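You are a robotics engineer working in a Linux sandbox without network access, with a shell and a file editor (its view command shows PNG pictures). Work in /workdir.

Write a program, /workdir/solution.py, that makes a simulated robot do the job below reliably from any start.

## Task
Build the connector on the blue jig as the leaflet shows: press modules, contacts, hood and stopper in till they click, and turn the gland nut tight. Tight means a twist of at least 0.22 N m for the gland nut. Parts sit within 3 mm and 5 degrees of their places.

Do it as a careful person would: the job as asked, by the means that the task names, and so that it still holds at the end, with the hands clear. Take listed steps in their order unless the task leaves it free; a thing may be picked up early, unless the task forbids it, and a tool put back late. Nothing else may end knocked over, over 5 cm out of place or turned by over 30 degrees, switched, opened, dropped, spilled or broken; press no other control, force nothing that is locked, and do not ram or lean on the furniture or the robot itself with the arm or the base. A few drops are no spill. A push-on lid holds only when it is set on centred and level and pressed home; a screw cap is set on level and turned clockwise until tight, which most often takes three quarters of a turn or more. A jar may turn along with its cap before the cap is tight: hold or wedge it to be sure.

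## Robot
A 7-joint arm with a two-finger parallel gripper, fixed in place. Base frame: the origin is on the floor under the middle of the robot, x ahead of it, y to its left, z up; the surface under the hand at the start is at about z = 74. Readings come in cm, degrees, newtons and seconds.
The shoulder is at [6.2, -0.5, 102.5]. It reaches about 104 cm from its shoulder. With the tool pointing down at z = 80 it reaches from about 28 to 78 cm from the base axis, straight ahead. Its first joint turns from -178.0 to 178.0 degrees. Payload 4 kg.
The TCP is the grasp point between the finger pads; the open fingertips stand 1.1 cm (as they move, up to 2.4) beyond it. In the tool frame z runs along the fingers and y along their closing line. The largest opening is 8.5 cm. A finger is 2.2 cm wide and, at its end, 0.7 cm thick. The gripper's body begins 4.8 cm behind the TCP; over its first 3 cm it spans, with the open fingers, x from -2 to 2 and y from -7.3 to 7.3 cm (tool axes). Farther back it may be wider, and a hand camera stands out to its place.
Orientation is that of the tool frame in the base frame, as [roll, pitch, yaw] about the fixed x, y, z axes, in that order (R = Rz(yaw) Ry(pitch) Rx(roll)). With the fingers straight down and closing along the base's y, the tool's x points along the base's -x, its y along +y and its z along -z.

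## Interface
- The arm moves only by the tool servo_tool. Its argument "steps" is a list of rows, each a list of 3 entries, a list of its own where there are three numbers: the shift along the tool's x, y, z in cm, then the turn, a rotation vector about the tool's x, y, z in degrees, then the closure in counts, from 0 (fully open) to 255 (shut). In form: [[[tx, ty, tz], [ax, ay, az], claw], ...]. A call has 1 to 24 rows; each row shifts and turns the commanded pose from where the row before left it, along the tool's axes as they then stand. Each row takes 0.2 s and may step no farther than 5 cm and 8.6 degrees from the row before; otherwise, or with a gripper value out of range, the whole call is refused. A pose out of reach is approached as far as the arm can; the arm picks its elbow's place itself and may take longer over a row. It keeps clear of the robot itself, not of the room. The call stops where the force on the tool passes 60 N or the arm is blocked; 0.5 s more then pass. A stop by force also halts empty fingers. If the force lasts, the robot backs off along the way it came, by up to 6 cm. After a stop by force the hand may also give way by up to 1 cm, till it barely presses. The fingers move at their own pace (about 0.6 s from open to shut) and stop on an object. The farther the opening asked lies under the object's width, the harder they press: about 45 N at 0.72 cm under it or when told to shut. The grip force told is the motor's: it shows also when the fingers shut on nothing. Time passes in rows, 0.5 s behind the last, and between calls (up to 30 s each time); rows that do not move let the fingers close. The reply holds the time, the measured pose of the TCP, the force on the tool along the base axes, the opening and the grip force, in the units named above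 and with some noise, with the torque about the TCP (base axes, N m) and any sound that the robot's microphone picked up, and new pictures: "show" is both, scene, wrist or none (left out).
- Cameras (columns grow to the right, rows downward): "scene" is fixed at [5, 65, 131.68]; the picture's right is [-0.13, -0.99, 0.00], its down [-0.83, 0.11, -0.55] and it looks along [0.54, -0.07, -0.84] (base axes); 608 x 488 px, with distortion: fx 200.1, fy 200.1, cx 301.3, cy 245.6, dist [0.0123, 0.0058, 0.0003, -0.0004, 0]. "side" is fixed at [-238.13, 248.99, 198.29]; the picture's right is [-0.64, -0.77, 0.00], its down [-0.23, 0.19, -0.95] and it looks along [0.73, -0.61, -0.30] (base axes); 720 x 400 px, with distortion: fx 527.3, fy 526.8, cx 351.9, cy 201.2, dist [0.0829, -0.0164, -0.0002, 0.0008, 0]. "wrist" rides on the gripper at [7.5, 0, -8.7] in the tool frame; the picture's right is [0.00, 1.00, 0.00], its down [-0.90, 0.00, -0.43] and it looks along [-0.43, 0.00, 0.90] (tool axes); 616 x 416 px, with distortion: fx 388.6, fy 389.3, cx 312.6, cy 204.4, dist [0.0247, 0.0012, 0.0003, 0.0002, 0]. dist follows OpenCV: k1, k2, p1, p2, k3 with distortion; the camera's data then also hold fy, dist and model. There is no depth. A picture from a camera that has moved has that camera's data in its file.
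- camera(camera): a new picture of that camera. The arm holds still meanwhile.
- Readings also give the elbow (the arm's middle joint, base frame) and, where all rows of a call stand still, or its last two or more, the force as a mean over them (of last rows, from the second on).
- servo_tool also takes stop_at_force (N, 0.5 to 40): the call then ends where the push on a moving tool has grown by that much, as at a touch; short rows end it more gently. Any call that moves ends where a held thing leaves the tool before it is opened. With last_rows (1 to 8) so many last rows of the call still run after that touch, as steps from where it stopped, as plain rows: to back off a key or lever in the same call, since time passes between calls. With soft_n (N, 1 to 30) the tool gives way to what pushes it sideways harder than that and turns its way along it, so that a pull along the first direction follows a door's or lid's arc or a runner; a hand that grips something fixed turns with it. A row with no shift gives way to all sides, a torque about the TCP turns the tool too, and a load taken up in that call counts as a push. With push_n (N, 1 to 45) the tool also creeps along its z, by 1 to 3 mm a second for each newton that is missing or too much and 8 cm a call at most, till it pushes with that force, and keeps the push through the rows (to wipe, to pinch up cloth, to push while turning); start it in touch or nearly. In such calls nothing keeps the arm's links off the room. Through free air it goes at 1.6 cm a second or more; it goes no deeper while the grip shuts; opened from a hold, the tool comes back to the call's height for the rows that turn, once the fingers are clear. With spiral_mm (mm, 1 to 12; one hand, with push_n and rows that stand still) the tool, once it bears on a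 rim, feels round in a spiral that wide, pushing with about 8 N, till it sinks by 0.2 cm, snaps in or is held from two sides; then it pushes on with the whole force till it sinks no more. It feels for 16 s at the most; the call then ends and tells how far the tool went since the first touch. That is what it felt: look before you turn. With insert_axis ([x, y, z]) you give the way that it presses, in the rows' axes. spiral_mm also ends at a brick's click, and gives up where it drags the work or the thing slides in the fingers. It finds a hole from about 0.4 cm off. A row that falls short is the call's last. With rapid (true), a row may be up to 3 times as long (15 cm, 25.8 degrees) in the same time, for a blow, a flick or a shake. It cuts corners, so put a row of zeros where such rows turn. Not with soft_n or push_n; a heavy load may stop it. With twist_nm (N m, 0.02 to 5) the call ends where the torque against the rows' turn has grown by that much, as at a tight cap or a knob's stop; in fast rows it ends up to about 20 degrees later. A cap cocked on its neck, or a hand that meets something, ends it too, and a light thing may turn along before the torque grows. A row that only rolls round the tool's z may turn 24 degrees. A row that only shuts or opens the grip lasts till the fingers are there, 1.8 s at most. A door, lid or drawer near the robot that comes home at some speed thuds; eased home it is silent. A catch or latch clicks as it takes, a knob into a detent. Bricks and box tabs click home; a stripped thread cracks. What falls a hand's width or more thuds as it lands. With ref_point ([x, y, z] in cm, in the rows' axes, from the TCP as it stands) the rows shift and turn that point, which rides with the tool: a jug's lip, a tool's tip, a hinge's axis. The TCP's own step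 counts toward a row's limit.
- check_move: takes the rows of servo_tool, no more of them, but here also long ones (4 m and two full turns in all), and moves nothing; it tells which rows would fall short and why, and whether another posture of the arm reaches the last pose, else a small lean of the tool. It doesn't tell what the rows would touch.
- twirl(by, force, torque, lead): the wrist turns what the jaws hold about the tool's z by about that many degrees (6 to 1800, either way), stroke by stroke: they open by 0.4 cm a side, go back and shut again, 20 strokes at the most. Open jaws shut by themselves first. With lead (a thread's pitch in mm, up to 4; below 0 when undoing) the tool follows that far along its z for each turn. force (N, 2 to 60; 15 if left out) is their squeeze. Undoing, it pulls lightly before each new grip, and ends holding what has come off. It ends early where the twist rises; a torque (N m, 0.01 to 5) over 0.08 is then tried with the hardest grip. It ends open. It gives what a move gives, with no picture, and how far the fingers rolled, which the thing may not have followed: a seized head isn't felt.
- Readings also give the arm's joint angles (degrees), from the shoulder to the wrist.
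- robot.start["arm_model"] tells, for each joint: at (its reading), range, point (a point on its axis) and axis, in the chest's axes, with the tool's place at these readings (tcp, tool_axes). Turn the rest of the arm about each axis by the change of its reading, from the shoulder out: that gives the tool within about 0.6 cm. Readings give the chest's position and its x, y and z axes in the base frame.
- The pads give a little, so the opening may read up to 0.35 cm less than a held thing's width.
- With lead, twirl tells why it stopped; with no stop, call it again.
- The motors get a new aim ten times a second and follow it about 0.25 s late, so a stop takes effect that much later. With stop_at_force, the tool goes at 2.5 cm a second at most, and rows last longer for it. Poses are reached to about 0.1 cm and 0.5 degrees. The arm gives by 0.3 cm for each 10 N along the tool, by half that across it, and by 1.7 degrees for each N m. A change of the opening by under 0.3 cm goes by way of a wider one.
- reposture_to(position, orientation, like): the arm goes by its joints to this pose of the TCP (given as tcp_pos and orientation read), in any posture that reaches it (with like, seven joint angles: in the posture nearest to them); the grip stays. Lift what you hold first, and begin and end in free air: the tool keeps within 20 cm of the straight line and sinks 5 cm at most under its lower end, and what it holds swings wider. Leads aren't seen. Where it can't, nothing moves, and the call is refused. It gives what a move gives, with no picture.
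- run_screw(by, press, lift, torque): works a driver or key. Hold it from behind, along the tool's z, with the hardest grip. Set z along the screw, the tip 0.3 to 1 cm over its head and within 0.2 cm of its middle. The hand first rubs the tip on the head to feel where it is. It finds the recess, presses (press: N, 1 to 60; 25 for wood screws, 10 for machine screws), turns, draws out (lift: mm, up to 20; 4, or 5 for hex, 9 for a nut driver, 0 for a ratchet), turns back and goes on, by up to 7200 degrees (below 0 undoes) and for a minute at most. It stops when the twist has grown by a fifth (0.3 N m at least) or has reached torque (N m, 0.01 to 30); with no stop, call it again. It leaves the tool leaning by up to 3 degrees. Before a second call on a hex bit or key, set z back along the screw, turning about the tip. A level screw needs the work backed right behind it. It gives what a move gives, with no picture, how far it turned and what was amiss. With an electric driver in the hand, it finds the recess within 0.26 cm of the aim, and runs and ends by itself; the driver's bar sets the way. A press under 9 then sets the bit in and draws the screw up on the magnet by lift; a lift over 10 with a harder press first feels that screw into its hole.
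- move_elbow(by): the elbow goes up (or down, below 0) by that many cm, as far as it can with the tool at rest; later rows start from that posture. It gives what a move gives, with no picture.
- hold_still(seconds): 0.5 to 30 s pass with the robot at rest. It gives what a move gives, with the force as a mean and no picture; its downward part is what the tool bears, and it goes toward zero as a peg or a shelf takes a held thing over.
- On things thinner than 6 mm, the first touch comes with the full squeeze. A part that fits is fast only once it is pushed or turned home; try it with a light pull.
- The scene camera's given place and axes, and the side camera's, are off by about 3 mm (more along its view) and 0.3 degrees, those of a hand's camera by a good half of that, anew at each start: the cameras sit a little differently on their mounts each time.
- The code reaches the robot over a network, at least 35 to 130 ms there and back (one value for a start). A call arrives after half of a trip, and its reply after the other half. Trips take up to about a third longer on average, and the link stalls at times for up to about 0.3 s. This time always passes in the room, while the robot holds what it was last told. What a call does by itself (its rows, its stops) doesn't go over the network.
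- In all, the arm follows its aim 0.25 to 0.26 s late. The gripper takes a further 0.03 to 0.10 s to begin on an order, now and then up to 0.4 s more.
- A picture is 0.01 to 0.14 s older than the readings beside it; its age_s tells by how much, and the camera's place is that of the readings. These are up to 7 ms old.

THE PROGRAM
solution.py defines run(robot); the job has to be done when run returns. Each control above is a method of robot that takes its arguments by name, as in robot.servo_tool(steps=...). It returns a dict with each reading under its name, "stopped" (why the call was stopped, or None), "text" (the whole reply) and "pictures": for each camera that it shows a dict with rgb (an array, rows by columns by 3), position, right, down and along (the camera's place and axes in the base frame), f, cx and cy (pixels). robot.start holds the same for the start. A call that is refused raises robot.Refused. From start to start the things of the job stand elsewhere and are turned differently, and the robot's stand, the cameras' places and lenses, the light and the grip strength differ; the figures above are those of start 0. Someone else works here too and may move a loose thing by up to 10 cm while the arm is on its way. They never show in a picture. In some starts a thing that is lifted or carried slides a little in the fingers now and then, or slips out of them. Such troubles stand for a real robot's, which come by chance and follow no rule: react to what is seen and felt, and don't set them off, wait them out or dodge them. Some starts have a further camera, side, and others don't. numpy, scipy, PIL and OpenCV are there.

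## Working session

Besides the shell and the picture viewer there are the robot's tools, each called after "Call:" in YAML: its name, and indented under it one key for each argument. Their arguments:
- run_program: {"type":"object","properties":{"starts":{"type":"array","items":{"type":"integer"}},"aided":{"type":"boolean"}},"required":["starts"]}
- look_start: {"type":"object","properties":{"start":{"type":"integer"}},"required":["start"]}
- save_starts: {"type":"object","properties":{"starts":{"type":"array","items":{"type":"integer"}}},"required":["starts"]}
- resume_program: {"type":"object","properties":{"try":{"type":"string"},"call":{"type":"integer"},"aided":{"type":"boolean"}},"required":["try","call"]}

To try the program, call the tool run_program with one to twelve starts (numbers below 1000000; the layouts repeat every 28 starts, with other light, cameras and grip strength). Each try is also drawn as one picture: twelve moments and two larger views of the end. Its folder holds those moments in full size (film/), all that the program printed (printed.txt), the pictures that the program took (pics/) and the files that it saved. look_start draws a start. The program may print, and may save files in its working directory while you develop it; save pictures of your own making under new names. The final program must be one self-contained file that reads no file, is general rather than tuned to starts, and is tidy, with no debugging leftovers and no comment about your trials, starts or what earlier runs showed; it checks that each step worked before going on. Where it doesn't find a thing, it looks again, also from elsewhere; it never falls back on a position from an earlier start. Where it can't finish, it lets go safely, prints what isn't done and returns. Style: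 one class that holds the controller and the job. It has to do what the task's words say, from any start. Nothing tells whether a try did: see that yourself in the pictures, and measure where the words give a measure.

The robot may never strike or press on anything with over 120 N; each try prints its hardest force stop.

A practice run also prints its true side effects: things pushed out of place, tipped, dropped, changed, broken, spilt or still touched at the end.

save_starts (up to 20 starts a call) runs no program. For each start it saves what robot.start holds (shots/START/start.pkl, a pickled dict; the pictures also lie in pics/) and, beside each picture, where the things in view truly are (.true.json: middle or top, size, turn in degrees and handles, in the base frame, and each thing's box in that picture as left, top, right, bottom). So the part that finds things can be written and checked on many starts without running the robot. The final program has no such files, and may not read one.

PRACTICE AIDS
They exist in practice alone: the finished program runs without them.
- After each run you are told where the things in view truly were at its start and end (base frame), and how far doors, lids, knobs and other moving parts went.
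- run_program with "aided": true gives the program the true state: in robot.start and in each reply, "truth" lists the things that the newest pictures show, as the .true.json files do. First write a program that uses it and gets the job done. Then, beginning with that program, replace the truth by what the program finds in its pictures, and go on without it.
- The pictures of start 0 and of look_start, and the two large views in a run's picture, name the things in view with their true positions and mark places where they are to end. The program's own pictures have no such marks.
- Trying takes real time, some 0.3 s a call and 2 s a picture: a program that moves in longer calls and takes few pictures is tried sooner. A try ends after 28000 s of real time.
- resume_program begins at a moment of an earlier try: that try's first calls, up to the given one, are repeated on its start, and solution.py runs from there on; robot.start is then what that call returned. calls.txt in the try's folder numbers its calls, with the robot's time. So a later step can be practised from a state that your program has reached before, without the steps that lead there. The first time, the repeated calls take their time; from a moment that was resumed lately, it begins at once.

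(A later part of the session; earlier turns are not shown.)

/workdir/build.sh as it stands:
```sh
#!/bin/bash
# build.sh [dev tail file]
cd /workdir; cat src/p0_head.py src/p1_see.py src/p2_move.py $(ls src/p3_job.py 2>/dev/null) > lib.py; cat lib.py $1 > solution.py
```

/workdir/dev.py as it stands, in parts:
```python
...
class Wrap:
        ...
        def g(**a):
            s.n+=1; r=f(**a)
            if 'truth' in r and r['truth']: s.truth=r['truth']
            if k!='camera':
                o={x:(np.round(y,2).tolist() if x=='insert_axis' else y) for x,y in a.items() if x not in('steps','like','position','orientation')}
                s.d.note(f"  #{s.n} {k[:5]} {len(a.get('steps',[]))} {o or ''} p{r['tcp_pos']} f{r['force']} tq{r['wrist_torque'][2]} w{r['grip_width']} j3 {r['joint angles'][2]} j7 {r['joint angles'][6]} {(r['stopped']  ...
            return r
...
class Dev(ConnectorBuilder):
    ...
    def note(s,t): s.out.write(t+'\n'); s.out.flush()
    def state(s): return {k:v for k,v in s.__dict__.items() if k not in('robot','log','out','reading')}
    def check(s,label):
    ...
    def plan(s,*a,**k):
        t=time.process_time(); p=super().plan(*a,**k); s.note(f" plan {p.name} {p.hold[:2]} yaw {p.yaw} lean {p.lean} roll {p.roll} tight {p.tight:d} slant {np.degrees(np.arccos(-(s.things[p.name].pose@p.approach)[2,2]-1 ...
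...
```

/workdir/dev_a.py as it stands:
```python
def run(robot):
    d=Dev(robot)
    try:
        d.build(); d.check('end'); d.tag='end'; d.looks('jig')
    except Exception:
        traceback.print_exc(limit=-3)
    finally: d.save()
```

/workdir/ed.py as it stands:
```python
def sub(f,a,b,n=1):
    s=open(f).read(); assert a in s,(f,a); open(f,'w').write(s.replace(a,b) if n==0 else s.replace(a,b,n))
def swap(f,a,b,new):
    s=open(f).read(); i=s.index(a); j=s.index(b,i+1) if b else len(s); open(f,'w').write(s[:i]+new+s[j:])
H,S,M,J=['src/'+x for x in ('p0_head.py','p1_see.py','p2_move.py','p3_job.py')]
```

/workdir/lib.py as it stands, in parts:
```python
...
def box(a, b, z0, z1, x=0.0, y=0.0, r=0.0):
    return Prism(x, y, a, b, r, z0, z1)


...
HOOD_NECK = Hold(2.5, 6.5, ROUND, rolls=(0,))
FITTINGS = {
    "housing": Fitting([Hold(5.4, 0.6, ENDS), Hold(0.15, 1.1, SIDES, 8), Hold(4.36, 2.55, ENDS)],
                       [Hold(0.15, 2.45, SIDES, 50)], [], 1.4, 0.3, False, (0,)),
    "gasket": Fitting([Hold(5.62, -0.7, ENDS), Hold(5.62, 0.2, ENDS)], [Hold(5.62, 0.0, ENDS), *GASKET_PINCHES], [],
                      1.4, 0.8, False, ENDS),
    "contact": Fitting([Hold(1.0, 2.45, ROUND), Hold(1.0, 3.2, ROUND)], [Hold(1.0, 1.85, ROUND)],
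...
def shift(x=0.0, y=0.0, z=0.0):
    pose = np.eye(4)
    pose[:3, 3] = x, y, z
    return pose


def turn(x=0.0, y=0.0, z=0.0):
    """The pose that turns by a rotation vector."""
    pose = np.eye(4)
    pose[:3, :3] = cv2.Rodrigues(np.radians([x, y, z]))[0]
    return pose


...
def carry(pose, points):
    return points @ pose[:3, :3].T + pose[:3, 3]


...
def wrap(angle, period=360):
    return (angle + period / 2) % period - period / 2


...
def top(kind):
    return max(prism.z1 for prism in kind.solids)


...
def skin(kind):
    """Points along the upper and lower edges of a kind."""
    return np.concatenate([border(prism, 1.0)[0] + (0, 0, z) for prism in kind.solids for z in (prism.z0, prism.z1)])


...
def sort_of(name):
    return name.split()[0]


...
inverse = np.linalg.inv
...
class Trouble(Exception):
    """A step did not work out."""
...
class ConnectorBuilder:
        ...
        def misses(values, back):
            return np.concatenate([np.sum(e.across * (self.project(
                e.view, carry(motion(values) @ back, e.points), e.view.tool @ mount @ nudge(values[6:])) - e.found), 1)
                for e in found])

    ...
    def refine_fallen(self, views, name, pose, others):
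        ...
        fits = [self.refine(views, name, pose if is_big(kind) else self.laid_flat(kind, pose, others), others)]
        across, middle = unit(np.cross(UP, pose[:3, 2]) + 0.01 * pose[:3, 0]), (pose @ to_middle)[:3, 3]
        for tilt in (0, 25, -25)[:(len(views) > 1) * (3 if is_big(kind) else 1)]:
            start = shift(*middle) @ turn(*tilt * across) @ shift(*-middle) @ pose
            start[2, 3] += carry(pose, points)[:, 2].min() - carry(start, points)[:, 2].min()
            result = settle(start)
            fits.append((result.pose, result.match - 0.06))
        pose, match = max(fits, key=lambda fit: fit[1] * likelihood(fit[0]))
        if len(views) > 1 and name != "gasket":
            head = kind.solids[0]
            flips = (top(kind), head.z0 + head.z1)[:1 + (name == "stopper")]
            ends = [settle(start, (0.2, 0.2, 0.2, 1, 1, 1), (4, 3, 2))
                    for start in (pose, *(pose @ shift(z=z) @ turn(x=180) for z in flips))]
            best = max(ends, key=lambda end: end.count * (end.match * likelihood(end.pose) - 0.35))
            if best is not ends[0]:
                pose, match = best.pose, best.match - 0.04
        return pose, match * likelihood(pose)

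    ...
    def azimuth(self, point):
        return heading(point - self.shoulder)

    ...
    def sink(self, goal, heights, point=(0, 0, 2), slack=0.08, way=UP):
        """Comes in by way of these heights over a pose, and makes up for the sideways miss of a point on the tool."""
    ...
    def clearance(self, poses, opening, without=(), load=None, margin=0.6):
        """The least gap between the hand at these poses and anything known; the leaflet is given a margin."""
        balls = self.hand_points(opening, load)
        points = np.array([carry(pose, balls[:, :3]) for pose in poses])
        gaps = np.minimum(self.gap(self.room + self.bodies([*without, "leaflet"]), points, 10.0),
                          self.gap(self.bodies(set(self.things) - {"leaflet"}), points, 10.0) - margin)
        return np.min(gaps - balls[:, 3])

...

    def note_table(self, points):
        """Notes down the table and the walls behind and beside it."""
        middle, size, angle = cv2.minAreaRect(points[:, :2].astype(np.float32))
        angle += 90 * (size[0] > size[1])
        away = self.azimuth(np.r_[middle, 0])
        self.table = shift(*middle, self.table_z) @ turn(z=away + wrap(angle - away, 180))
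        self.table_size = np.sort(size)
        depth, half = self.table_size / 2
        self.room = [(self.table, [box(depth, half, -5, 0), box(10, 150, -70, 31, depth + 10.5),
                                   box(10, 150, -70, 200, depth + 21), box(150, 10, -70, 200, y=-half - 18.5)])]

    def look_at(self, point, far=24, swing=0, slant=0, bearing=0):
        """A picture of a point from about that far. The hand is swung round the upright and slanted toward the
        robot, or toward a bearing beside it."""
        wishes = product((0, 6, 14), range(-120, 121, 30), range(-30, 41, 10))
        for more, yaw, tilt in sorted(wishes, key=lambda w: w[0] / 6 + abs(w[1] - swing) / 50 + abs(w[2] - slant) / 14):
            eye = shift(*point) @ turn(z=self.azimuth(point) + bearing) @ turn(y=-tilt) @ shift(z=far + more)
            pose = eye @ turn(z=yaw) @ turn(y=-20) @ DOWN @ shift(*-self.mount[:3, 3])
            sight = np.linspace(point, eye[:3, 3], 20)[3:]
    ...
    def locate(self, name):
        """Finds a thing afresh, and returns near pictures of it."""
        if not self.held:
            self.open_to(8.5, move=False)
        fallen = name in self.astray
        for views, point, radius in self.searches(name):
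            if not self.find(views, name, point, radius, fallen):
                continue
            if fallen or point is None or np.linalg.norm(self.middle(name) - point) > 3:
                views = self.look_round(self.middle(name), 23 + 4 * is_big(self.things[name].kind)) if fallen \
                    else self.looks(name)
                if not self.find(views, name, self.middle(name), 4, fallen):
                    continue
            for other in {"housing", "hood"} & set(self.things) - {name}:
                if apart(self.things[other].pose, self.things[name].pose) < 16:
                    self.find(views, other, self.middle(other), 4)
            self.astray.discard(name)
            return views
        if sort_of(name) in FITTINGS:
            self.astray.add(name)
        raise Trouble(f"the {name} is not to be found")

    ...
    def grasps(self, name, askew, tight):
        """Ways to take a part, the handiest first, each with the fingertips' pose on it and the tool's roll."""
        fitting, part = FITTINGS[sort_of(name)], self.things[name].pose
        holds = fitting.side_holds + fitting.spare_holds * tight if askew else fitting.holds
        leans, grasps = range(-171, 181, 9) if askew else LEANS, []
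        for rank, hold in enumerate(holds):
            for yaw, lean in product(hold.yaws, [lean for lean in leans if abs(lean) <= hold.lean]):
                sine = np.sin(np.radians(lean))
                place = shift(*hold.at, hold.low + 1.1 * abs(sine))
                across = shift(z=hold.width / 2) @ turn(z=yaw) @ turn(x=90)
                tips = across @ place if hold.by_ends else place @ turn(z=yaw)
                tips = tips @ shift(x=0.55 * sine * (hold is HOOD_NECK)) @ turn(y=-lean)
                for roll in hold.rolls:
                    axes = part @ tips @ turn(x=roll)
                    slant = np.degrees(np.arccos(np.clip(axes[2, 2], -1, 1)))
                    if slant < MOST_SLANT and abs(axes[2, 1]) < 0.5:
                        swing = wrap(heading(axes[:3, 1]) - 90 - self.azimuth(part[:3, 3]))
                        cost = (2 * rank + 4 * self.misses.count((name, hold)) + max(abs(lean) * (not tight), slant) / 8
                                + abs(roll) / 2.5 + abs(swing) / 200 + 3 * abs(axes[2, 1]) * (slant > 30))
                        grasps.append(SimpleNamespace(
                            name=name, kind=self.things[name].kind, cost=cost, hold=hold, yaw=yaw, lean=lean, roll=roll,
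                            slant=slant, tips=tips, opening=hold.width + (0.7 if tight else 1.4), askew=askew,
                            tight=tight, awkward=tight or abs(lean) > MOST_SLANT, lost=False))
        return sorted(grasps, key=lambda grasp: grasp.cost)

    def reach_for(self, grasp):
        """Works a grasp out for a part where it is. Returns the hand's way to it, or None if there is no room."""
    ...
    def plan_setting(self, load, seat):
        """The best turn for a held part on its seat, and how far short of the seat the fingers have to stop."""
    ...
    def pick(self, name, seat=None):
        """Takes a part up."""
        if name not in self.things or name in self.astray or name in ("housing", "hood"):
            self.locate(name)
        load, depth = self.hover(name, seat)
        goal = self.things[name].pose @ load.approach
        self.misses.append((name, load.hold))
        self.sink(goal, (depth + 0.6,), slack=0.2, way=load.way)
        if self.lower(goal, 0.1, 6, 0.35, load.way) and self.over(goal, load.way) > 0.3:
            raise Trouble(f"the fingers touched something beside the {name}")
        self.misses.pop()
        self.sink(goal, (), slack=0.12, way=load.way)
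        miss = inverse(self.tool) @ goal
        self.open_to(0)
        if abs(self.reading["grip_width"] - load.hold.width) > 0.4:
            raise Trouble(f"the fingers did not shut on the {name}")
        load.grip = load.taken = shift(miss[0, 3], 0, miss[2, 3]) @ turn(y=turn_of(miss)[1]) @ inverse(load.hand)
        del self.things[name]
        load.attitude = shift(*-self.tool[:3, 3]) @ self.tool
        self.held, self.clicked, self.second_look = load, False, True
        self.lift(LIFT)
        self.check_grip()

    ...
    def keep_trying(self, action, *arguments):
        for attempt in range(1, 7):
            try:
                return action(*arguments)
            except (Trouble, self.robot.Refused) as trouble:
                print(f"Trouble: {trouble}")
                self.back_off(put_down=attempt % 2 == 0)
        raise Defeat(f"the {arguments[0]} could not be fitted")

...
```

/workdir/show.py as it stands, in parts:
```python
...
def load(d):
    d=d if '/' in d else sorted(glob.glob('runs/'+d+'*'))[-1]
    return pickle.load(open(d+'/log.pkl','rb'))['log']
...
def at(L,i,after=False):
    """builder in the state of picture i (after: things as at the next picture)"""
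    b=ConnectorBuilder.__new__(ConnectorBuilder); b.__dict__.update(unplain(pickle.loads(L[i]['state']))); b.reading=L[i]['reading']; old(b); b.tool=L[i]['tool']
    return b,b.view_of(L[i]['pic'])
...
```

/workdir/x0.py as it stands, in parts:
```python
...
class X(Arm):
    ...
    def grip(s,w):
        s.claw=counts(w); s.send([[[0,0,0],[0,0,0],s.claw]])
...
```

```bash
cd /workdir && grep -v ' pic ' runs/035_start71/trace.txt | sed -n '/CK stopper/,$p' | grep -v "^  #.* w8.5\|move_" | cut -c1-175 | head -90
```

```text
== CK stopper call 369 t=793.3 cpu=120
 plan stopper (1.8, 1.1) yaw 45 lean 16 roll 0 tight 0 slant 16 cost 2.02 cpu 0
  #370 servo 19  p[4.86, 76.32, 81.87] f[0.9, -0.5, -1.6] tq0.0 w3.19 j3 -55.1 j7 -22.1   
 track stopper True m1.00 s0.51 [-0.04  0.35  0.    0.    0.    0.  ] [ 4.44 77.31 75.3 ]
  #372 servo 5 {'stop_at_force': 8} p[4.19, 76.71, 79.7] f[0.0, -0.2, -0.1] tq0.0 w3.19 j3 -54.0 j7 -22.0   
  #373 servo 1  p[4.45, 76.69, 79.7] f[0.1, -1.2, 0.3] tq0.0 w3.19 j3 -54.0 j7 -21.9   
  #374 servo 6 {'stop_at_force': 6} p[4.41, 76.59, 77.84] f[-0.4, -0.7, 0.5] tq0.0 w3.19 j3 -53.1 j7 -22.6   
  #375 servo 1  p[4.42, 76.6, 77.87] f[-0.2, -0.5, 0.3] tq-0.02 w1.79 j3 -53.2 j7 -22.6   
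  #376 servo 3  p[4.29, 76.64, 81.46] f[-0.3, 0.4, 0.3] tq0.03 w1.79 j3 -53.6 j7 -21.2   
  #377 servo 20  p[28.09, 33.88, 94.39] f[0.3, 0.6, -0.4] tq0.01 w1.79 j3 -73.5 j7 -37.9   
 hold m0.37 s0.59 [-0.03 -0.01 -0.09  0.    1.31  0.  ] moved [0. 0. 0.] -0.0 [28.58 34.77 91.99]
 TROUBLE the stopper has swung in the fingers
  #380 servo 1  p[28.09, 33.9, 94.4] f[-0.3, -0.5, -1.1] tq-0.03 w1.79 j3 -51.6 j7 -19.6   
== CK stopper call 380 t=815.6 cpu=125
  #381 servo 12  p[39.27, 19.11, 81.33] f[0.6, -0.6, -0.4] tq0.01 w1.79 j3 -31.0 j7 -25.3   
 hold m0.13 s0.73 [ 0.01 -0.   -0.    0.    0.23  0.  ] moved [-0.67  0.    0.2 ] -13.6 [39.05 19.02 78.52]
  #383 servo 4 {'stop_at_force': 8} p[39.43, 19.29, 79.39] f[-0.2, 0.1, -0.2] tq0.01 w1.79 j3 -29.1 j7 -26.6   
  #384 servo 10 {'stop_at_force': 3} p[39.47, 19.3, 77.98] f[0.1, 0.3, 0.8] tq0.02 w1.79 j3 -27.7 j7 -27.5 stopped in row 10: TOUCH  
  #385 servo 1  p[39.38, 19.3, 77.99] f[0.4, 0.2, -0.4] tq-0.03 w2.48 j3 -27.7 j7 -27.6   
  #386 servo 4  p[39.53, 19.45, 81.11] f[-0.4, -0.4, 0.6] tq-0.03 w2.48 j3 -30.3 j7 -25.2   
 put down stopper [39.16 19.21 75.18]
 find stopper True 0.53 [42.59 21.11 75.3 ]
 find stopper True 0.57 [42.62 21.13 75.3 ]
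 plan stopper (1.8, 0.85) yaw 285 lean 135 roll 0 tight 0 slant 45 cost 29.42 cpu 15
  #401 servo 21  p[46.82, 22.0, 79.65] f[0.6, 0.2, -0.3] tq0.01 w3.14 j3 8.3 j7 -6.9   
 track stopper True m0.86 s0.95 [ 0.02  0.01  0.    0.    0.   -0.  ] [42.64 21.14 75.3 ]
  #403 servo 4 {'stop_at_force': 8} p[45.52, 21.78, 78.26] f[-0.7, -0.2, 0.2] tq0.01 w3.14 j3 8.0 j7 -6.4   
  #404 servo 5 {'stop_at_force': 6} p[44.35, 21.45, 77.17] f[0.8, -1.0, -0.1] tq-0.01 w3.14 j3 7.9 j7 -5.8   
  #405 servo 1  p[44.38, 21.45, 77.1] f[-1.1, -1.0, -0.3] tq0.0 w0.99 j3 7.9 j7 -5.9   
 TROUBLE the fingers did not shut on the stopper
  #406 servo 1  p[44.38, 21.46, 77.1] f[-0.5, -0.1, -0.3] tq0.01 w1.97 j3 7.9 j7 -5.9   
  #407 servo 6  p[44.36, 21.44, 82.11] f[-0.4, 0.8, 0.3] tq0.01 w1.97 j3 7.8 j7 -6.6   
== CK stopper call 407 t=901.9 cpu=160
 plan stopper (1.8, 0.85) yaw 285 lean 135 roll 0 tight 0 slant 45 cost 29.41 cpu 17
  #408 servo 3  p[46.8, 22.03, 79.6] f[0.9, 0.1, -0.5] tq0.01 w3.2 j3 7.7 j7 -6.9   
 track stopper True m0.89 s0.95 [-0.35 -0.17  0.    0.    0.   -0.  ] [42.29 20.97 75.3 ]
  #410 servo 5 {'stop_at_force': 8} p[45.17, 21.51, 78.38] f[0.6, 0.9, 0.1] tq0.01 w3.2 j3 9.3 j7 -5.5   
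  #411 servo 5 {'stop_at_force': 6} p[43.92, 21.23, 77.15] f[0.4, 0.2, -0.3] tq-0.01 w3.2 j3 9.2 j7 -4.9   
  #412 servo 1  p[43.95, 21.24, 77.2] f[1.1, 0.0, 1.1] tq-0.02 w0.92 j3 9.2 j7 -4.9   
 TROUBLE the fingers did not shut on the stopper
  #413 servo 1  p[43.93, 21.22, 77.15] f[0.2, 0.5, 0.8] tq0.0 w1.89 j3 9.2 j7 -4.9   
  #414 servo 6  p[43.78, 21.31, 82.09] f[0.3, 0.4, -0.2] tq0.0 w1.89 j3 9.0 j7 -5.8   
== CK stopper call 414 t=927.3 cpu=177
 plan stopper (1.8, 0.85) yaw 285 lean 135 roll 0 tight 0 slant 45 cost 29.64 cpu 13
  #415 servo 3  p[46.61, 21.84, 79.75] f[-0.2, 0.0, -0.3] tq-0.01 w3.2 j3 9.0 j7 -6.5   
 track stopper True m0.91 s0.95 [-0.31 -0.08  0.    0.    0.   -0.  ] [41.98 20.89 75.3 ]
  #417 servo 5 {'stop_at_force': 8} p[45.02, 21.49, 78.27] f[0.1, 0.4, 0.0] tq0.0 w3.2 j3 8.8 j7 -5.7   
  #418 servo 6 {'stop_at_force': 6} p[43.7, 21.16, 76.91] f[0.1, 0.2, -0.1] tq-0.02 w3.2 j3 8.6 j7 -5.2   
  #419 servo 1  p[43.85, 21.16, 76.97] f[0.1, 0.2, 1.9] tq-0.01 w0.92 j3 8.7 j7 -5.2   
 TROUBLE the fingers did not shut on the stopper
  #420 servo 1  p[43.75, 21.17, 76.86] f[0.1, 0.8, -0.4] tq0.03 w1.88 j3 8.6 j7 -5.2   
  #421 servo 6  p[43.84, 21.17, 81.96] f[0.1, 0.6, -0.4] tq-0.01 w1.88 j3 8.5 j7 -6.0   
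== CK stopper call 421 t=948.8 cpu=190
 plan stopper (1.8, 0.85) yaw 285 lean 135 roll 0 tight 0 slant 45 cost 29.91 cpu 13
  #422 servo 3  p[46.15, 21.83, 79.45] f[0.5, -0.1, 0.4] tq0.02 w3.21 j3 8.3 j7 -6.6   
 track stopper True m0.83 s0.95 [-0.3  -0.17  0.    0.    0.   -0.  ] [41.68 20.72 75.3 ]
  #424 servo 5 {'stop_at_force': 8} p[44.66, 21.25, 78.15] f[-0.2, 0.7, 0.5] tq0.03 w3.21 j3 8.2 j7 -5.7   
  #425 servo 6 {'stop_at_force': 6} p[43.37, 21.04, 76.98] f[0.2, 1.1, 1.0] tq0.0 w3.21 j3 8.0 j7 -5.3   
  #426 servo 1  p[43.39, 21.04, 76.95] f[-0.2, -0.2, 0.9] tq0.02 w0.92 j3 8.0 j7 -5.3   
 TROUBLE the fingers did not shut on the stopper
  #427 servo 1  p[43.38, 21.04, 76.94] f[-0.6, -1.0, -0.3] tq0.01 w1.86 j3 8.0 j7 -5.3   
  #428 servo 6  p[43.45, 20.99, 81.87] f[0.0, 0.4, -0.1] tq0.02 w1.86 j3 7.9 j7 -6.0   
== CK stopper call 428 t=970.9 cpu=204
 plan stopper (1.8, 0.85) yaw 180 lean -126 roll 0 tight 0 slant 54 cost 29.95 cpu 12
  #429 servo 24  p[43.3, 17.03, 88.07] f[-1.2, 0.1, -0.1] tq-0.06 w3.22 j3 -31.1 j7 114.1   
  #430 servo 8  p[43.87, 16.37, 78.44] f[-0.1, -0.1, 1.3] tq-0.01 w3.22 j3 -33.8 j7 133.2   
 track stopper True m0.57 s0.97 [-0.21 -0.2   0.    0.    0.    0.  ] [41.13 20.61 75.3 ]
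  #433 servo 4 {'stop_at_force': 8} p[42.8, 17.41, 77.52] f[0.6, -0.3, -0.3] tq-0.01 w3.22 j3 -16.0 j7 149.0   
  #434 servo 6 {'stop_at_force': 6} p[42.07, 18.89, 76.3] f[-0.5, -0.5, 0.7] tq0.01 w3.22 j3 -16.9 j7 149.7   
  #435 servo 1  p[42.04, 18.89, 76.35] f[0.2, -0.5, 0.0] tq0.0 w1.78 j3 -17.1 j7 150.1   
  #436 servo 3  p[41.96, 18.8, 79.83] f[0.5, -0.1, -0.6] tq-0.02 w1.78 j3 -17.8 j7 147.6   
  #437 servo 24  p[40.73, 20.26, 80.42] f[1.1, -0.1, -0.3] tq-0.02 w1.78 j3 11.4 j7 13.5   
  #438 servo 6  p[39.51, 19.31, 80.36] f[-0.2, -0.3, -0.3] tq0.0 w1.78 j3 15.6 j7 -19.7   
 hold m0.02 s1.00 [ 0.01 -0.    0.01  0.12  0.34 -0.07] moved [ 0.02  0.   -0.02] -2.1 [39.52 20.28 78.46]
  #440 servo 5 {'stop_at_force': 8} p[39.41, 19.24, 77.95] f[0.5, -0.6, 0.0] tq0.0 w1.78 j3 14.4 j7 -14.3   
  #441 servo 9 {'stop_at_force': 3} p[39.49, 19.17, 76.81] f[0.5, -0.3, 1.0] tq0.03 w1.78 j3 13.9 j7 -11.9 stopped in row 8: TOUCH  
  #442 servo 1  p[39.48, 19.17, 76.81] f[-0.3, 0.5, 0.9] tq0.0 w2.55 j3 13.9 j7 -11.9   
  #443 servo 4  p[39.35, 17.42, 79.32] f[0.0, -1.0, -0.3] tq-0.03 w2.55 j3 16.0 j7 -16.4   
 put down stopper [39.48 20.12 74.9 ]
  #444 servo 23  p[37.9, 6.01, 91.67] f[-0.5, 0.5, 0.2] tq0.02 w8.48 j3 4.1 j7 133.5   
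  #446 servo 14  p[45.61, 23.79, 95.64] f[-0.3, -0.1, 0.6] tq0.0 w8.48 j3 18.3 j7 8.0   
  #448 servo 13  p[29.19, 23.28, 93.85] f[-0.1, -0.1, 1.0] tq0.01 w8.48 j3 4.2 j7 -115.4   
 find stopper True 0.65 [39.38 20.17 74.9 ]
  #450 servo 24  p[29.78, 14.91, 87.63] f[0.9, 0.2, -0.2] tq0.03 w8.48 j3 -21.9 j7 98.2   
  #451 servo 8  p[37.72, 10.57, 84.07] f[0.5, -0.1, 0.3] tq0.03 w8.48 j3 -30.1 j7 139.8   
  #453 servo 16  p[41.77, 21.47, 87.6] f[-0.7, 0.8, 0.0] tq-0.02 w8.48 j3 10.7 j7 5.9   
  #455 servo 12  p[29.96, 22.78, 91.18] f[-0.8, -0.3, 0.0] tq-0.03 w8.48 j3 5.6 j7 -121.1   
 find stopper True 0.75 [39.38 20.2  74.89]
 plan stopper (1.8, 0.85) yaw 15 lean 54 roll -10 tight 0 slant 35 cost 13.58 cpu 2
  #457 servo 24  p[39.55, 24.25, 80.95] f[0.4, 0.2, -0.5] tq0.01 w3.22 j3 -16.7 j7 27.0   
```

```bash
cd /workdir && export OMP_NUM_THREADS=1 OPENBLAS_NUM_THREADS=1; python - <<'E'
exec(open('ed.py').read())
swap(M,'''    def note_table(self, points):''',None,'''    def note_table(self, points):
        middle, size, angle = cv2.minAreaRect(points[:, :2].astype(np.float32))
        angle += 90 * (size[0] > size[1])
        away = self.azimuth(np.r_[middle, 0])
        self.table = shift(*middle, self.table_z) @ turn(z=away + wrap(angle - away, 180))
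        self.table_size = np.sort(size)
        self.note_room()

    def note_room(self):
        """Notes down the table and the walls behind and beside it. No wall is where a part overhangs the table."""
        depth, half = self.table_size / 2
        reaches = [carry(inverse(self.table) @ thing.pose, skin(thing.kind))[:, 0].max()
                   for name, thing in self.things.items() if sort_of(name) in FITTINGS]
        back = np.clip(max(reaches, default=0), depth + 0.5, depth + 3.5)
        self.room = [(self.table, [box(depth, half, -5, 0), box(10, 150, -70, 31, back + 10),
                                   box(10, 150, -70, 200, depth + 21), box(150, 10, -70, 200, y=-half - 18.5)])]

''')
sub(J,'''            self.astray.discard(name)
            return views''','''            self.astray.discard(name)
            self.note_room()
            return views''')
sub(J,'''                tips = tips @ shift(x=0.55 * sine * (hold is HOOD_NECK)) @ turn(y=-lean)
''','''                stubby = hold is HOOD_NECK or part[2, 2] < -0.87  # the tips go past its axis, to get enough of it
                tips = tips @ shift(x=0.7 * sine * stubby) @ turn(y=-lean)
''')
sub(J,'''        self.misses.pop()
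        self.sink(goal, (), slack=0.12''','''        self.sink(goal, (), slack=0.12''')
sub(J,'''            raise Trouble(f"the fingers did not shut on the {name}")
        load.grip =''','''            raise Trouble(f"the fingers did not shut on the {name}")
        self.misses.pop()
        load.grip =''')
sub(J,'for attempt in range(1, 7):','for attempt in range(1, 9):')
sub(S,'''        if len(views) > 1 and name != "gasket":
''','''        if name in ("gasket", "grommet"):  # they have no upper end
            pose = pose @ shift(z=top(kind)) @ turn(x=180) if pose[2, 2] < 0 else pose
        elif len(views) > 1:
''')
E
./build.sh "dev.py dev_a.py"; cat > t45.py <<'E'
from show import *
import time
def go(d):
  L=load(d); i=[k for k,l in enumerate(L) if l['tag'].startswith('hood') and 'hover' in l['tag']] or [k for k,l in enumerate(L) if l['tag'].startswith('hood')][2:]
  if not i: return
  b,v=at(L,i[0]); b.note_room(); b.misses=[]
  if 'hood' not in b.things: return
  try:
    p=b.plan('hood',(0,0,4.5)); P=b.things['hood'].pose
    n=sum(bool(b.reach_for(g)) for g in b.grasps('hood',False,False)) if p.cost>5 else ''
    if p.cost>3: print(d[5:],p.hold[:2],p.yaw,p.lean,'askew',p.askew,p.tight,'cost %.1f'%p.cost,'set',bool(b.plan_setting(p,(0,0,4.5))),'options',n,'clear %.2f'%b.clearance(b.reach_for(p),p.opening,['hood']))
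  except Trouble as e: print(d,e)
for d in sorted(glob.glob('runs/03[2-5]_*')): go(d)
E
python t45.py
```

```text
032_start33 (2.5, 6.5) 240 -38 askew False False cost 11.0 set True options 5 clear 0.39
032_start34 (2.5, 6.5) 90 45 askew False False cost 10.1 set True options 5 clear 3.90
032_start39 (2.5, 6.5) 75 24 askew False False cost 7.2 set True options 75 clear 1.07
033_start11 (2.5, 6.5) 60 24 askew False False cost 7.4 set True options 72 clear 0.96
033_start5 (2.5, 6.5) 240 -38 askew False False cost 11.0 set True options 5 clear 0.41
033_start6 (2.5, 6.5) 90 45 askew False False cost 10.1 set True options 5 clear 3.90
034_start59 (5.3, 3.0) 0 24 askew False False cost 3.5 set True options  clear 3.90
034_start72 (2.5, 6.5) 255 -24 askew False False cost 7.9 set True options 42 clear 1.68
034_start73 (2.5, 6.5) 255 -24 askew False False cost 8.8 set True options 20 clear 0.59
035_start61 (2.5, 6.5) 240 -38 askew False False cost 10.5 set True options 7 clear 0.61
035_start62 (2.5, 6.5) 90 45 askew False False cost 10.1 set True options 5 clear 3.90
035_start71 (2.5, 6.5) 300 -24 askew False False cost 7.9 set True options 34 clear 0.93
035_start83 (2.5, 6.5) 60 24 askew False False cost 7.1 set True options 38 clear 3.90
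```

```bash
cd /workdir && cat dev_d.py dev_id.py
```

```text
class Drop(Dev):
    def steps(s,order):
        S=super().steps(order); return [S[k] for k in s.subset]
    def drop(s,mode,seat):
        s.note(f' INJECT {mode}')
        if mode[0]=='hover':
            st=s.plan_setting(s.held,seat); s.travel(s.things['jig'].pose@shift(*mode[1:])@inverse(s.things['jig'].pose)@s.seated(seat,st.yaw))
        if mode[0]=='seat':
            st=s.plan_setting(s.held,seat); h=max(FITTINGS[sort_of(s.held.name)].mouth,top(s.kinds['jig'])-seat[2])+2.5
            s.travel(s.things['jig'].pose@shift(*mode[1:],h)@inverse(s.things['jig'].pose)@s.seated(seat,st.yaw))
        if mode[0]=='tilt':
            base=s.free_place()
            for yaw in (0,45,-45,90,-90,135,-135,180):
                p=base@turn(z=yaw)@turn(*mode[1:]); p=shift(z=0.8-s.height(p))@p
                if s.solve(p) is not None and s.clearance([shift(z=3)@p],s.held.hold.width+3,load=s.held)>2.5: break
            else: s.note(' no tilt pose'); p=shift(z=6)@base
            s.travel(p)
        if mode[0]=='foot':
            Lf=s.things['leaflet'].pose; n=unit(np.cross(Lf[:3,0],UP)); ok=False
            for dx in (0,-5,5,-10,10,-14,14):
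              for sl in (45,38,52):
                for yaw in (mode[2]+20,-mode[2]-20,mode[2]+45,-mode[2]-45):
                    p=shift(*(Lf[:3,3]+dx*Lf[:3,0]+3.2*n))@turn(z=heading(-n)+yaw)@turn(y=-sl)@DOWN; p=shift(z=1.0-s.height(p))@p
                    if not ok and s.solve(p) is not None and s.clearance([p],s.held.hold.width+2.5,load=s.held)>0.2: ok=True; goal=p
            if ok: s.travel(shift(z=3)@goal); s.line(goal)
            else: s.note(' no foot pose')
        s.open_to(min(8.5,s.held.hold.width+2.5)); s.send([s.tool]*3); s.reading['grip_width']=0.0
        raise Trouble('injected drop')
    def press(s,name,*a):
        r=super().press(name,*a)
        if name in ('hood','stopper') and abs(r)<0.4 and len(s.subset)<18: s.clicked=True
        return r
    def do_step(s,*a):
        if s.reading['time']>CAP: raise Defeat('time cap')
        super().do_step(*a)
    def bring(s,seat):
        q=s.inject.get(sort_of(s.held.name),[])
        if q:
            m=q.pop(0)
            if m: s.drop(m,seat)
        return super().bring(seat)
def run(robot):
    d=Drop(robot); d.subset,d.inject=PLAN[start_no(robot)]; print(d.subset,d.inject)
    try:
        d.build(); d.check('end'); d.tag='end'; d.looks('jig')
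    except Exception:
        traceback.print_exc(limit=-3)
    finally: d.save()
STARTS={(45.5, 14.9, -6.6, 91.8, 1.8, 73.4, 127.7): 3, (69.8, 22.9, -4.6, 88.0, 1.9, 69.1, 105.2): 23, (40.1, 18.8, -5.0, 93.8, 1.6, 67.4, 134.5): 8, (93.3, 22.7, -1.3, 85.7, 0.5, 71.5, 85.3): 5, (49.4, 29.0, -6.1, 80.0, 3.1, 71.1, 124.2): 17, (93.9, 24.4, -7.6, 86.5, 3.3, 69.3, 78.0): 26, (-34.7, 24.8, -64.3, 90.2, 22.6, 79.3, 148.2): 27, (4.0, 19.3, -34.1, 95.3, 11.5, 68.9, 139.2): 21, (46.6, 15.2, -0.6, 87.5, 0.1, 77.3, 132.7): 9, (-25.0, 26.8, -53.2, 89.7, 22.0, 74.5, 148.8): 2, (81.7, 25.5, -1.5, 84.8, 0.7, 69.7, 96.7): 11, (-16.0, 21.1, -48.6, 98.7, 17.0, 67.8, 142.8): 25, (-31.6, 25.9, -71.1, 83.2, 24.4, 88.0, 141.5): 13, (-33.3, 23.3, -65.3, 83.9, 21.1, 86.2, 148.4): 6, (-46.8, 40.2, -93.1, 85.7, 40.3, 95.3, 137.2): 14, (-8.3, 14.9, -44.7, 87.9, 10.5, 81.6, 143.0): 19, (-27.0, 21.9, -61.6, 83.3, 19.2, 86.0, 145.9): 29, (-36.3, 24.6, -63.9, 90.2, 22.4, 79.2, 150.2): 24, (19.0, 21.2, -20.3, 74.1, 7.2, 85.9, 141.5): 7, (17.9, 26.7, -22.3, 67.6, 9.8, 87.5, 141.5): 0, (128.4, -50.5, 75.2, 93.7, 49.1, 99.0, 129.3): 22, (2.4, 15.8, -32.6, 85.0, 8.5, 81.7, 144.7): 20, (22.0, 27.0, -16.3, 75.4, 7.5, 78.6, 142.0): 10, (85.2, 22.5, -3.1, 88.8, 1.3, 68.7, 91.4): 18, (-20.9, 23.3, -63.7, 83.8, 20.8, 85.7, 137.6): 15, (2.3, 15.6, -32.1, 84.6, 8.3, 82.2, 145.4): 12, (45.4, 14.6, -2.9, 82.7, 0.7, 82.7, 131.7): 16, (35.9, 15.2, -8.0, 82.4, 2.1, 82.5, 136.0): 4, (80.6, 19.1, 0.3, 89.9, -0.1, 70.9, 99.7): 1, (91.4, 8.6, -1.0, 89.4, 0.1, 82.0, 87.6): 28}
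def start_no(robot): return min(STARTS.items(),key=lambda kv:np.abs(np.subtract(kv[0],robot.start['joint angles'])).sum())[1]
```

```bash
cd /workdir && python - <<'E'
exec(open('ed.py').read())
sub('dev_d.py','''    def press(s,name,*a):''','''    def grasps(s,name,askew,tight):
        G=super().grasps(name,askew,tight)
        return [g for g in G if abs(g.lean)>=126] if askew and getattr(s,'invert',0) else G
    def put_down(s):
        if getattr(s,'invert',0):
            s.invert=0; s.note(' INJECT invert'); h=s.held; f=shift(z=top(h.kind))@turn(x=180); h.grip=h.grip@f; h.taken=h.taken@f; h.lean=45
            s.check_hold=lambda:None; super().put_down(); del s.check_hold
        else: super().put_down()
    def press(s,name,*a):''')
sub('dev_d.py','''        if mode[0]=='tilt':''','''        if mode[0]=='invert': s.invert=1
        if mode[0] in('tilt','invert'):''')
sub('dev.py',"not in('robot','log','out','reading')","not in('robot','log','out','reading','check_hold')")
E
cat > dev_p.py <<'E'
CAP=1000
PLAN={5:([0,14],{}),
 6:([0,14],{}),
 17:([0,14],{}),
 10:([0,14,15,17],{'stopper':[('invert',0,40,0)]}),
 15:([0,14,15,17],{'stopper':[('invert',0,40,0)]}),
 9:([0,14,15,16],{'nut':[('invert',0,50,0)]}),
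}
E
./build.sh "dev.py dev_id.py dev_p.py dev_d.py"; python -c "import solution"
```

```text
(no output)
```

Call:
run_program:
  starts: [5,6,17,10,15,9]
  aided: true

```text
start 5: the program ran to its end; ended at 391 s after 146 calls; force stops 5, the hardest at 82 N; side effects: none; picture: runs/036_start5/film.png
truly, at the start (base frame, cm): connector jig middle [33.1, 40.3, 75.4], turned -44.0 degrees; connector housing middle [70.3, 20.3, 78.1], turned -32.0 degrees; housing gasket middle [65.7, 13.0, 76.5], turned -32.0 degrees; rubber grommet middle [9.6, 71.4, 78.0], turned -41.0 degrees; orange module middle [20.9, 68.4, 79.0], turned -41.0 degrees; power contact middle [2.8, 63.6, 76.7], turned -41.0 degrees; power contact middle [6.2, 67.5, 76.7], turned -41.0 degrees; white module middle [13.0, 75.3, 79.0], turned -41.0 degrees; power contact middle [6.7, 60.2, 76.7], turned -41.0 degrees; power contact middle [10.1, 64.1, 76.7], turned -41.0 degrees; blue module middle [19.1, 62.2, 79.0], turned 51.0 degrees; power contact middle [10.6, 56.7, 76.7], turned -41.0 degrees; power contact middle [14.0, 60.6, 76.7], turned -41.0 degrees; green module middle [17.0, 71.9, 79.0], turned -41.0 degrees; power contact middle [14.5, 53.3, 76.7], turned -41.0 degrees; power contact middle [17.9, 57.2, 76.7], turned -41.0 degrees
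truly, at the end (base frame, cm): connector jig middle [33.1, 40.3, 75.4], turned -44.0 degrees; connector housing middle [33.1, 40.3, 77.3], turned -44.0 degrees; housing gasket middle [65.7, 13.0, 76.5], turned -32.0 degrees; orange module middle [20.9, 68.4, 79.0], turned -41.0 degrees; white module middle [13.0, 75.3, 79.0], turned -41.0 degrees; blue module middle [19.1, 62.2, 79.0], turned 51.0 degrees; green module middle [17.0, 71.9, 79.0], turned -41.0 degrees; connector hood middle [33.1, 40.3, 82.5], turned 136.0 degrees; gland nut middle [15.5, 66.3, 78.0], turned -41.0 degrees; connector leaflet middle [49.7, 52.0, 87.3], turned -44.0 degrees; connector parts block middle [13.8, 64.3, 75.6], turned -41.0 degrees; connector shell rest middle [70.3, 20.3, 75.1], turned -32.0 degrees
[0, 14] {}
Trouble: stopped on the way: stopped in row 2: the arm was blocked; the commanded pose is now the measured one
Trouble: stopped on the way: stopped in row 2: the force on the tool passed its limit at 60 N (the readings are from after the stop); the commanded pose is now the measured one
Trouble: stopped on the way: stopped in row 2: the force on the tool passed its limit at 60 N (the readings are from after the stop); the commanded pose is now the measured one
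Trouble: stopped on the way: stopped in row 2: the arm was blocked (hand on something outside); the commanded pose is now the measured one
Trouble: stopped on the way: stopped in row 2: the force on the tool passed its limit at 60 N (the readings are from after the stop); the commanded pose is now the measured one
Trouble: the fingers touched something beside the hood
Trouble: the fingers touched something beside the hood
The connector is built.

start 6: the program ran to its end; ended at 303 s after 109 calls; force stops 0; side effects: none; picture: runs/036_start6/film.png
truly, at the start (base frame, cm): connector jig middle [37.3, 32.6, 75.4], turned -140.0 degrees; connector housing middle [49.9, 15.7, 75.9], turned 73.0 degrees; housing gasket middle [69.3, 3.7, 76.5], turned -38.0 degrees; orange module middle [27.6, 56.8, 79.0], turned -47.0 degrees; white module middle [20.5, 64.4, 79.0], turned -47.0 degrees; blue module middle [31.1, 53.0, 79.0], turned -47.0 degrees; green module middle [24.0, 60.6, 79.0], turned -47.0 degrees; connector hood middle [90.2, 14.9, 78.6], turned -97.0 degrees; gland nut middle [22.0, 55.1, 78.0], turned -47.0 degrees; connector shell rest middle [74.6, 10.5, 75.1], turned -38.0 degrees
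truly, at the end (base frame, cm): connector jig middle [37.3, 32.6, 75.4], turned -140.0 degrees; connector housing middle [37.2, 32.6, 77.3], turned 40.0 degrees; housing gasket middle [69.3, 3.7, 76.5], turned -38.0 degrees; orange module middle [27.6, 56.8, 79.0], turned -47.0 degrees; white module middle [20.5, 64.4, 79.0], turned -47.0 degrees; blue module middle [31.1, 53.0, 79.0], turned -47.0 degrees; green module middle [24.0, 60.6, 79.0], turned -47.0 degrees; connector hood middle [37.2, 32.6, 82.5], turned 40.0 degrees; gland nut middle [22.0, 55.1, 78.0], turned -47.0 degrees; connector leaflet middle [57.9, 43.7, 87.3], turned -45.0 degrees; connector parts block middle [20.1, 53.3, 75.6], turned -47.0 degrees; connector shell rest middle [74.6, 10.5, 75.1], turned -38.0 degrees
[0, 14] {}
Trouble: the hood has swung in the fingers
The connector is built.

start 17: the program ran to its end; ended at 292 s after 104 calls; force stops 0; side effects: none; picture: runs/036_start17/film.png
truly, at the start (base frame, cm): connector jig middle [26.4, 26.9, 75.4], turned 113.0 degrees; connector housing middle [65.4, 10.3, 78.1], turned -42.0 degrees; housing gasket middle [59.6, 3.8, 76.5], turned -42.0 degrees; rubber grommet middle [6.8, 58.5, 78.0], turned -43.0 degrees; orange module middle [18.0, 55.3, 79.0], turned -43.0 degrees; power contact middle [-0.3, 50.8, 76.7], turned -43.0 degrees; power contact middle [3.3, 54.7, 76.7], turned -43.0 degrees; white module middle [10.3, 62.3, 79.0], turned -43.0 degrees; power contact middle [3.6, 47.3, 76.7], turned -43.0 degrees; power contact middle [7.1, 51.1, 76.7], turned -43.0 degrees; blue module middle [21.8, 51.7, 79.0], turned -43.0 degrees; power contact middle [7.4, 43.8, 76.7], turned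 -43.0 degrees; power contact middle [10.9, 47.6, 76.7], turned -43.0 degrees; green module middle [14.1, 58.8, 79.0], turned -43.0 degrees; power contact middle [11.2, 40.3, 76.7], turned -43.0 degrees; power contact middle [14.8, 44.1, 76.7], turned -43.0 degrees
truly, at the end (base frame, cm): connector jig middle [26.4, 26.9, 75.4], turned 113.0 degrees; connector housing middle [26.4, 26.9, 77.3], turned 113.0 degrees; housing gasket middle [59.6, 3.8, 76.5], turned -42.0 degrees; rubber grommet middle [6.8, 58.5, 78.0], turned -43.0 degrees; orange module middle [18.0, 55.3, 79.0], turned -43.0 degrees; power contact middle [-0.3, 50.8, 76.7], turned -43.0 degrees; power contact middle [3.3, 54.7, 76.7], turned -43.0 degrees; white module middle [10.3, 62.3, 79.0], turned -43.0 degrees; power contact middle [3.6, 47.3, 76.7], turned -43.0 degrees; power contact middle [7.1, 51.1, 76.7], turned -43.0 degrees; blue module middle [21.8, 51.7, 79.0], turned -43.0 degrees; power contact middle [7.4, 43.8, 76.7], turned -43.0 degrees; power contact middle [10.9, 47.6, 76.7], turned -43.0 degrees; green module middle [14.1, 58.8, 79.0], turned -43.0 degrees; power contact middle [11.2, 40.3, 76.7], turned -43.0 degrees; power contact middle [14.8, 44.1, 76.7], turned -43.0 degrees
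[0, 14] {}
Trouble: stopped on the way: stopped in row 6: the held thing left the tool; the commanded pose is now the measured one
The connector is built.

start 10: the program ran to its end; ended at 677 s after 268 calls; force stops 0; side effects: none; picture: runs/036_start10/film.png
truly, at the start (base frame, cm): connector jig middle [37.2, -3.8, 75.4], turned 120.0 degrees; connector housing middle [46.5, -30.2, 78.1], turned -101.0 degrees; housing gasket middle [38.1, -28.6, 76.5], turned -101.0 degrees; rubber grommet middle [47.4, 47.3, 78.0], turned -101.0 degrees; orange module middle [50.5, 36.1, 79.0], turned -101.0 degrees; power contact middle [42.3, 48.4, 76.7], turned -101.0 degrees; white module middle [52.5, 46.3, 79.0], turned -101.0 degrees; power contact middle [41.3, 43.3, 76.7], turned -101.0 degrees; blue module middle [49.4, 31.0, 79.0], turned -101.0 degrees; power contact middle [40.3, 38.2, 76.7], turned -101.0 degrees; green module middle [51.5, 41.2, 79.0], turned -101.0 degrees; power contact middle [39.2, 33.1, 76.7], turned -101.0 degrees; connector hood middle [62.6, -36.7, 78.7], turned 118.0 degrees; gland nut middle [45.9, 39.7, 78.0], turned -101.0 degrees; gland stopper middle [43.0, 10.5, 75.3], turned 28.0 degrees; connector parts block middle [43.3, 40.2, 75.6], turned -101.0 degrees
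truly, at the end (base frame, cm): connector jig middle [37.2, -3.8, 75.4], turned 120.0 degrees; connector housing middle [37.2, -3.8, 77.3], turned 120.0 degrees; housing gasket middle [38.1, -28.6, 76.5], turned -101.0 degrees; rubber grommet middle [37.2, -3.8, 86.3], turned 178.0 degrees; white module middle [52.5, 46.3, 79.0], turned -101.0 degrees; blue module middle [49.4, 31.0, 79.0], turned -101.0 degrees; green module middle [51.5, 41.2, 79.0], turned -101.0 degrees; connector hood middle [37.2, -3.8, 82.5], turned 120.0 degrees; gland stopper middle [37.2, -3.8, 87.4], turned 163.0 degrees; connector leaflet middle [61.9, 5.0, 87.3], turned -90.0 degrees; connector shell rest middle [46.5, -30.2, 75.1], turned -101.0 degrees
[0, 14, 15, 17] {'stopper': [('invert', 0, 40, 0)]}
Trouble: injected drop
Trouble: the stopper is not home
Trouble: the stopper is not home
The connector is built.

start 15: the program ran to its end; ended at 335 s after 134 calls; force stops 0; side effects: none; picture: runs/036_start15/film.png
truly, at the start (base frame, cm): connector jig middle [28.5, 34.4, 75.4], turned -60.0 degrees; connector housing middle [61.0, 18.6, 78.1], turned -36.0 degrees; housing gasket middle [55.9, 11.7, 76.5], turned -36.0 degrees; orange module middle [16.6, 65.9, 79.0], turned -45.0 degrees; white module middle [9.2, 73.3, 79.0], turned -45.0 degrees; blue module middle [20.2, 62.2, 79.0], turned -45.0 degrees; green module middle [12.9, 69.6, 79.0], turned -45.0 degrees; connector hood middle [74.5, 30.7, 78.5], turned -64.0 degrees; gland nut middle [11.0, 64.1, 78.0], turned -45.0 degrees; connector shell rest middle [61.0, 18.6, 75.1], turned -36.0 degrees; connector leaflet middle [43.8, 50.8, 87.3], turned -45.0 degrees
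truly, at the end (base frame, cm): connector jig middle [28.5, 34.4, 75.4], turned -60.0 degrees; connector housing middle [28.5, 34.4, 77.3], turned -60.0 degrees; housing gasket middle [55.9, 11.7, 76.5], turned -36.0 degrees; rubber grommet middle [28.5, 34.4, 86.3], turned 0.0 degrees; orange module middle [16.6, 65.9, 79.0], turned -45.0 degrees; white module middle [9.2, 73.2, 79.0], turned -45.0 degrees; blue module middle [20.2, 62.2, 79.0], turned -45.0 degrees; green module middle [12.9, 69.6, 79.0], turned -45.0 degrees; connector hood middle [28.5, 34.4, 82.5], turned 120.0 degrees; gland nut middle [11.1, 64.0, 78.0], turned -45.0 degrees; connector leaflet middle [43.8, 50.8, 87.3], turned -45.0 degrees; connector shell rest middle [61.0, 18.6, 75.1], turned -36.0 degrees; connector parts block middle [9.2, 62.2, 75.6], turned -45.0 degrees
[0, 14, 15, 17] {'stopper': [('invert', 0, 40, 0)]}
Trouble: injected drop
Trouble: no way to hold the stopper
Trouble: no way to hold the stopper
Trouble: no way to hold the stopper
Trouble: no way to hold the stopper
Trouble: no way to hold the stopper
Trouble: no way to hold the stopper
Trouble: no way to hold the stopper
Giving up: the stopper could not be fitted. Not fitted: stopper

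start 9: the program ran to its end; ended at 542 s after 232 calls; force stops 0; side effects: none; picture: runs/036_start9/film.png
truly, at the start (base frame, cm): connector jig middle [38.8, 22.8, 75.4], turned -52.0 degrees; connector housing middle [67.9, 12.0, 78.1], turned -38.0 degrees; housing gasket middle [62.6, 5.2, 76.5], turned -38.0 degrees; orange module middle [27.6, 66.5, 79.0], turned -48.0 degrees; white module middle [20.7, 74.3, 79.0], turned -48.0 degrees; blue module middle [31.0, 62.6, 79.0], turned -48.0 degrees; green module middle [24.1, 70.4, 79.0], turned -48.0 degrees; connector hood middle [73.1, 18.8, 80.2], turned -38.0 degrees; gland nut middle [22.0, 65.0, 78.0], turned -48.0 degrees; connector leaflet middle [52.2, 45.9, 87.3], turned -44.0 degrees
truly, at the end (base frame, cm): connector jig middle [38.8, 22.8, 75.4], turned -52.0 degrees; connector housing middle [38.8, 22.8, 77.3], turned -52.0 degrees; housing gasket middle [62.6, 5.2, 76.5], turned -38.0 degrees; rubber grommet middle [38.8, 22.8, 86.3], turned -163.0 degrees; orange module middle [27.6, 66.5, 79.0], turned -48.0 degrees; white module middle [20.7, 74.3, 79.0], turned -48.0 degrees; blue module middle [31.0, 62.6, 79.0], turned -48.0 degrees; green module middle [24.1, 70.4, 79.0], turned -48.0 degrees; connector hood middle [38.8, 22.8, 82.5], turned -52.0 degrees; gland nut middle [38.8, 22.8, 86.8], turned 42.0 degrees; connector leaflet middle [52.2, 45.9, 87.3], turned -44.0 degrees; connector shell rest middle [67.9, 12.0, 75.1], turned -38.0 degrees
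[0, 14, 15, 16] {'nut': [('invert', 0, 50, 0)]}
Trouble: injected drop
The connector is built.
```

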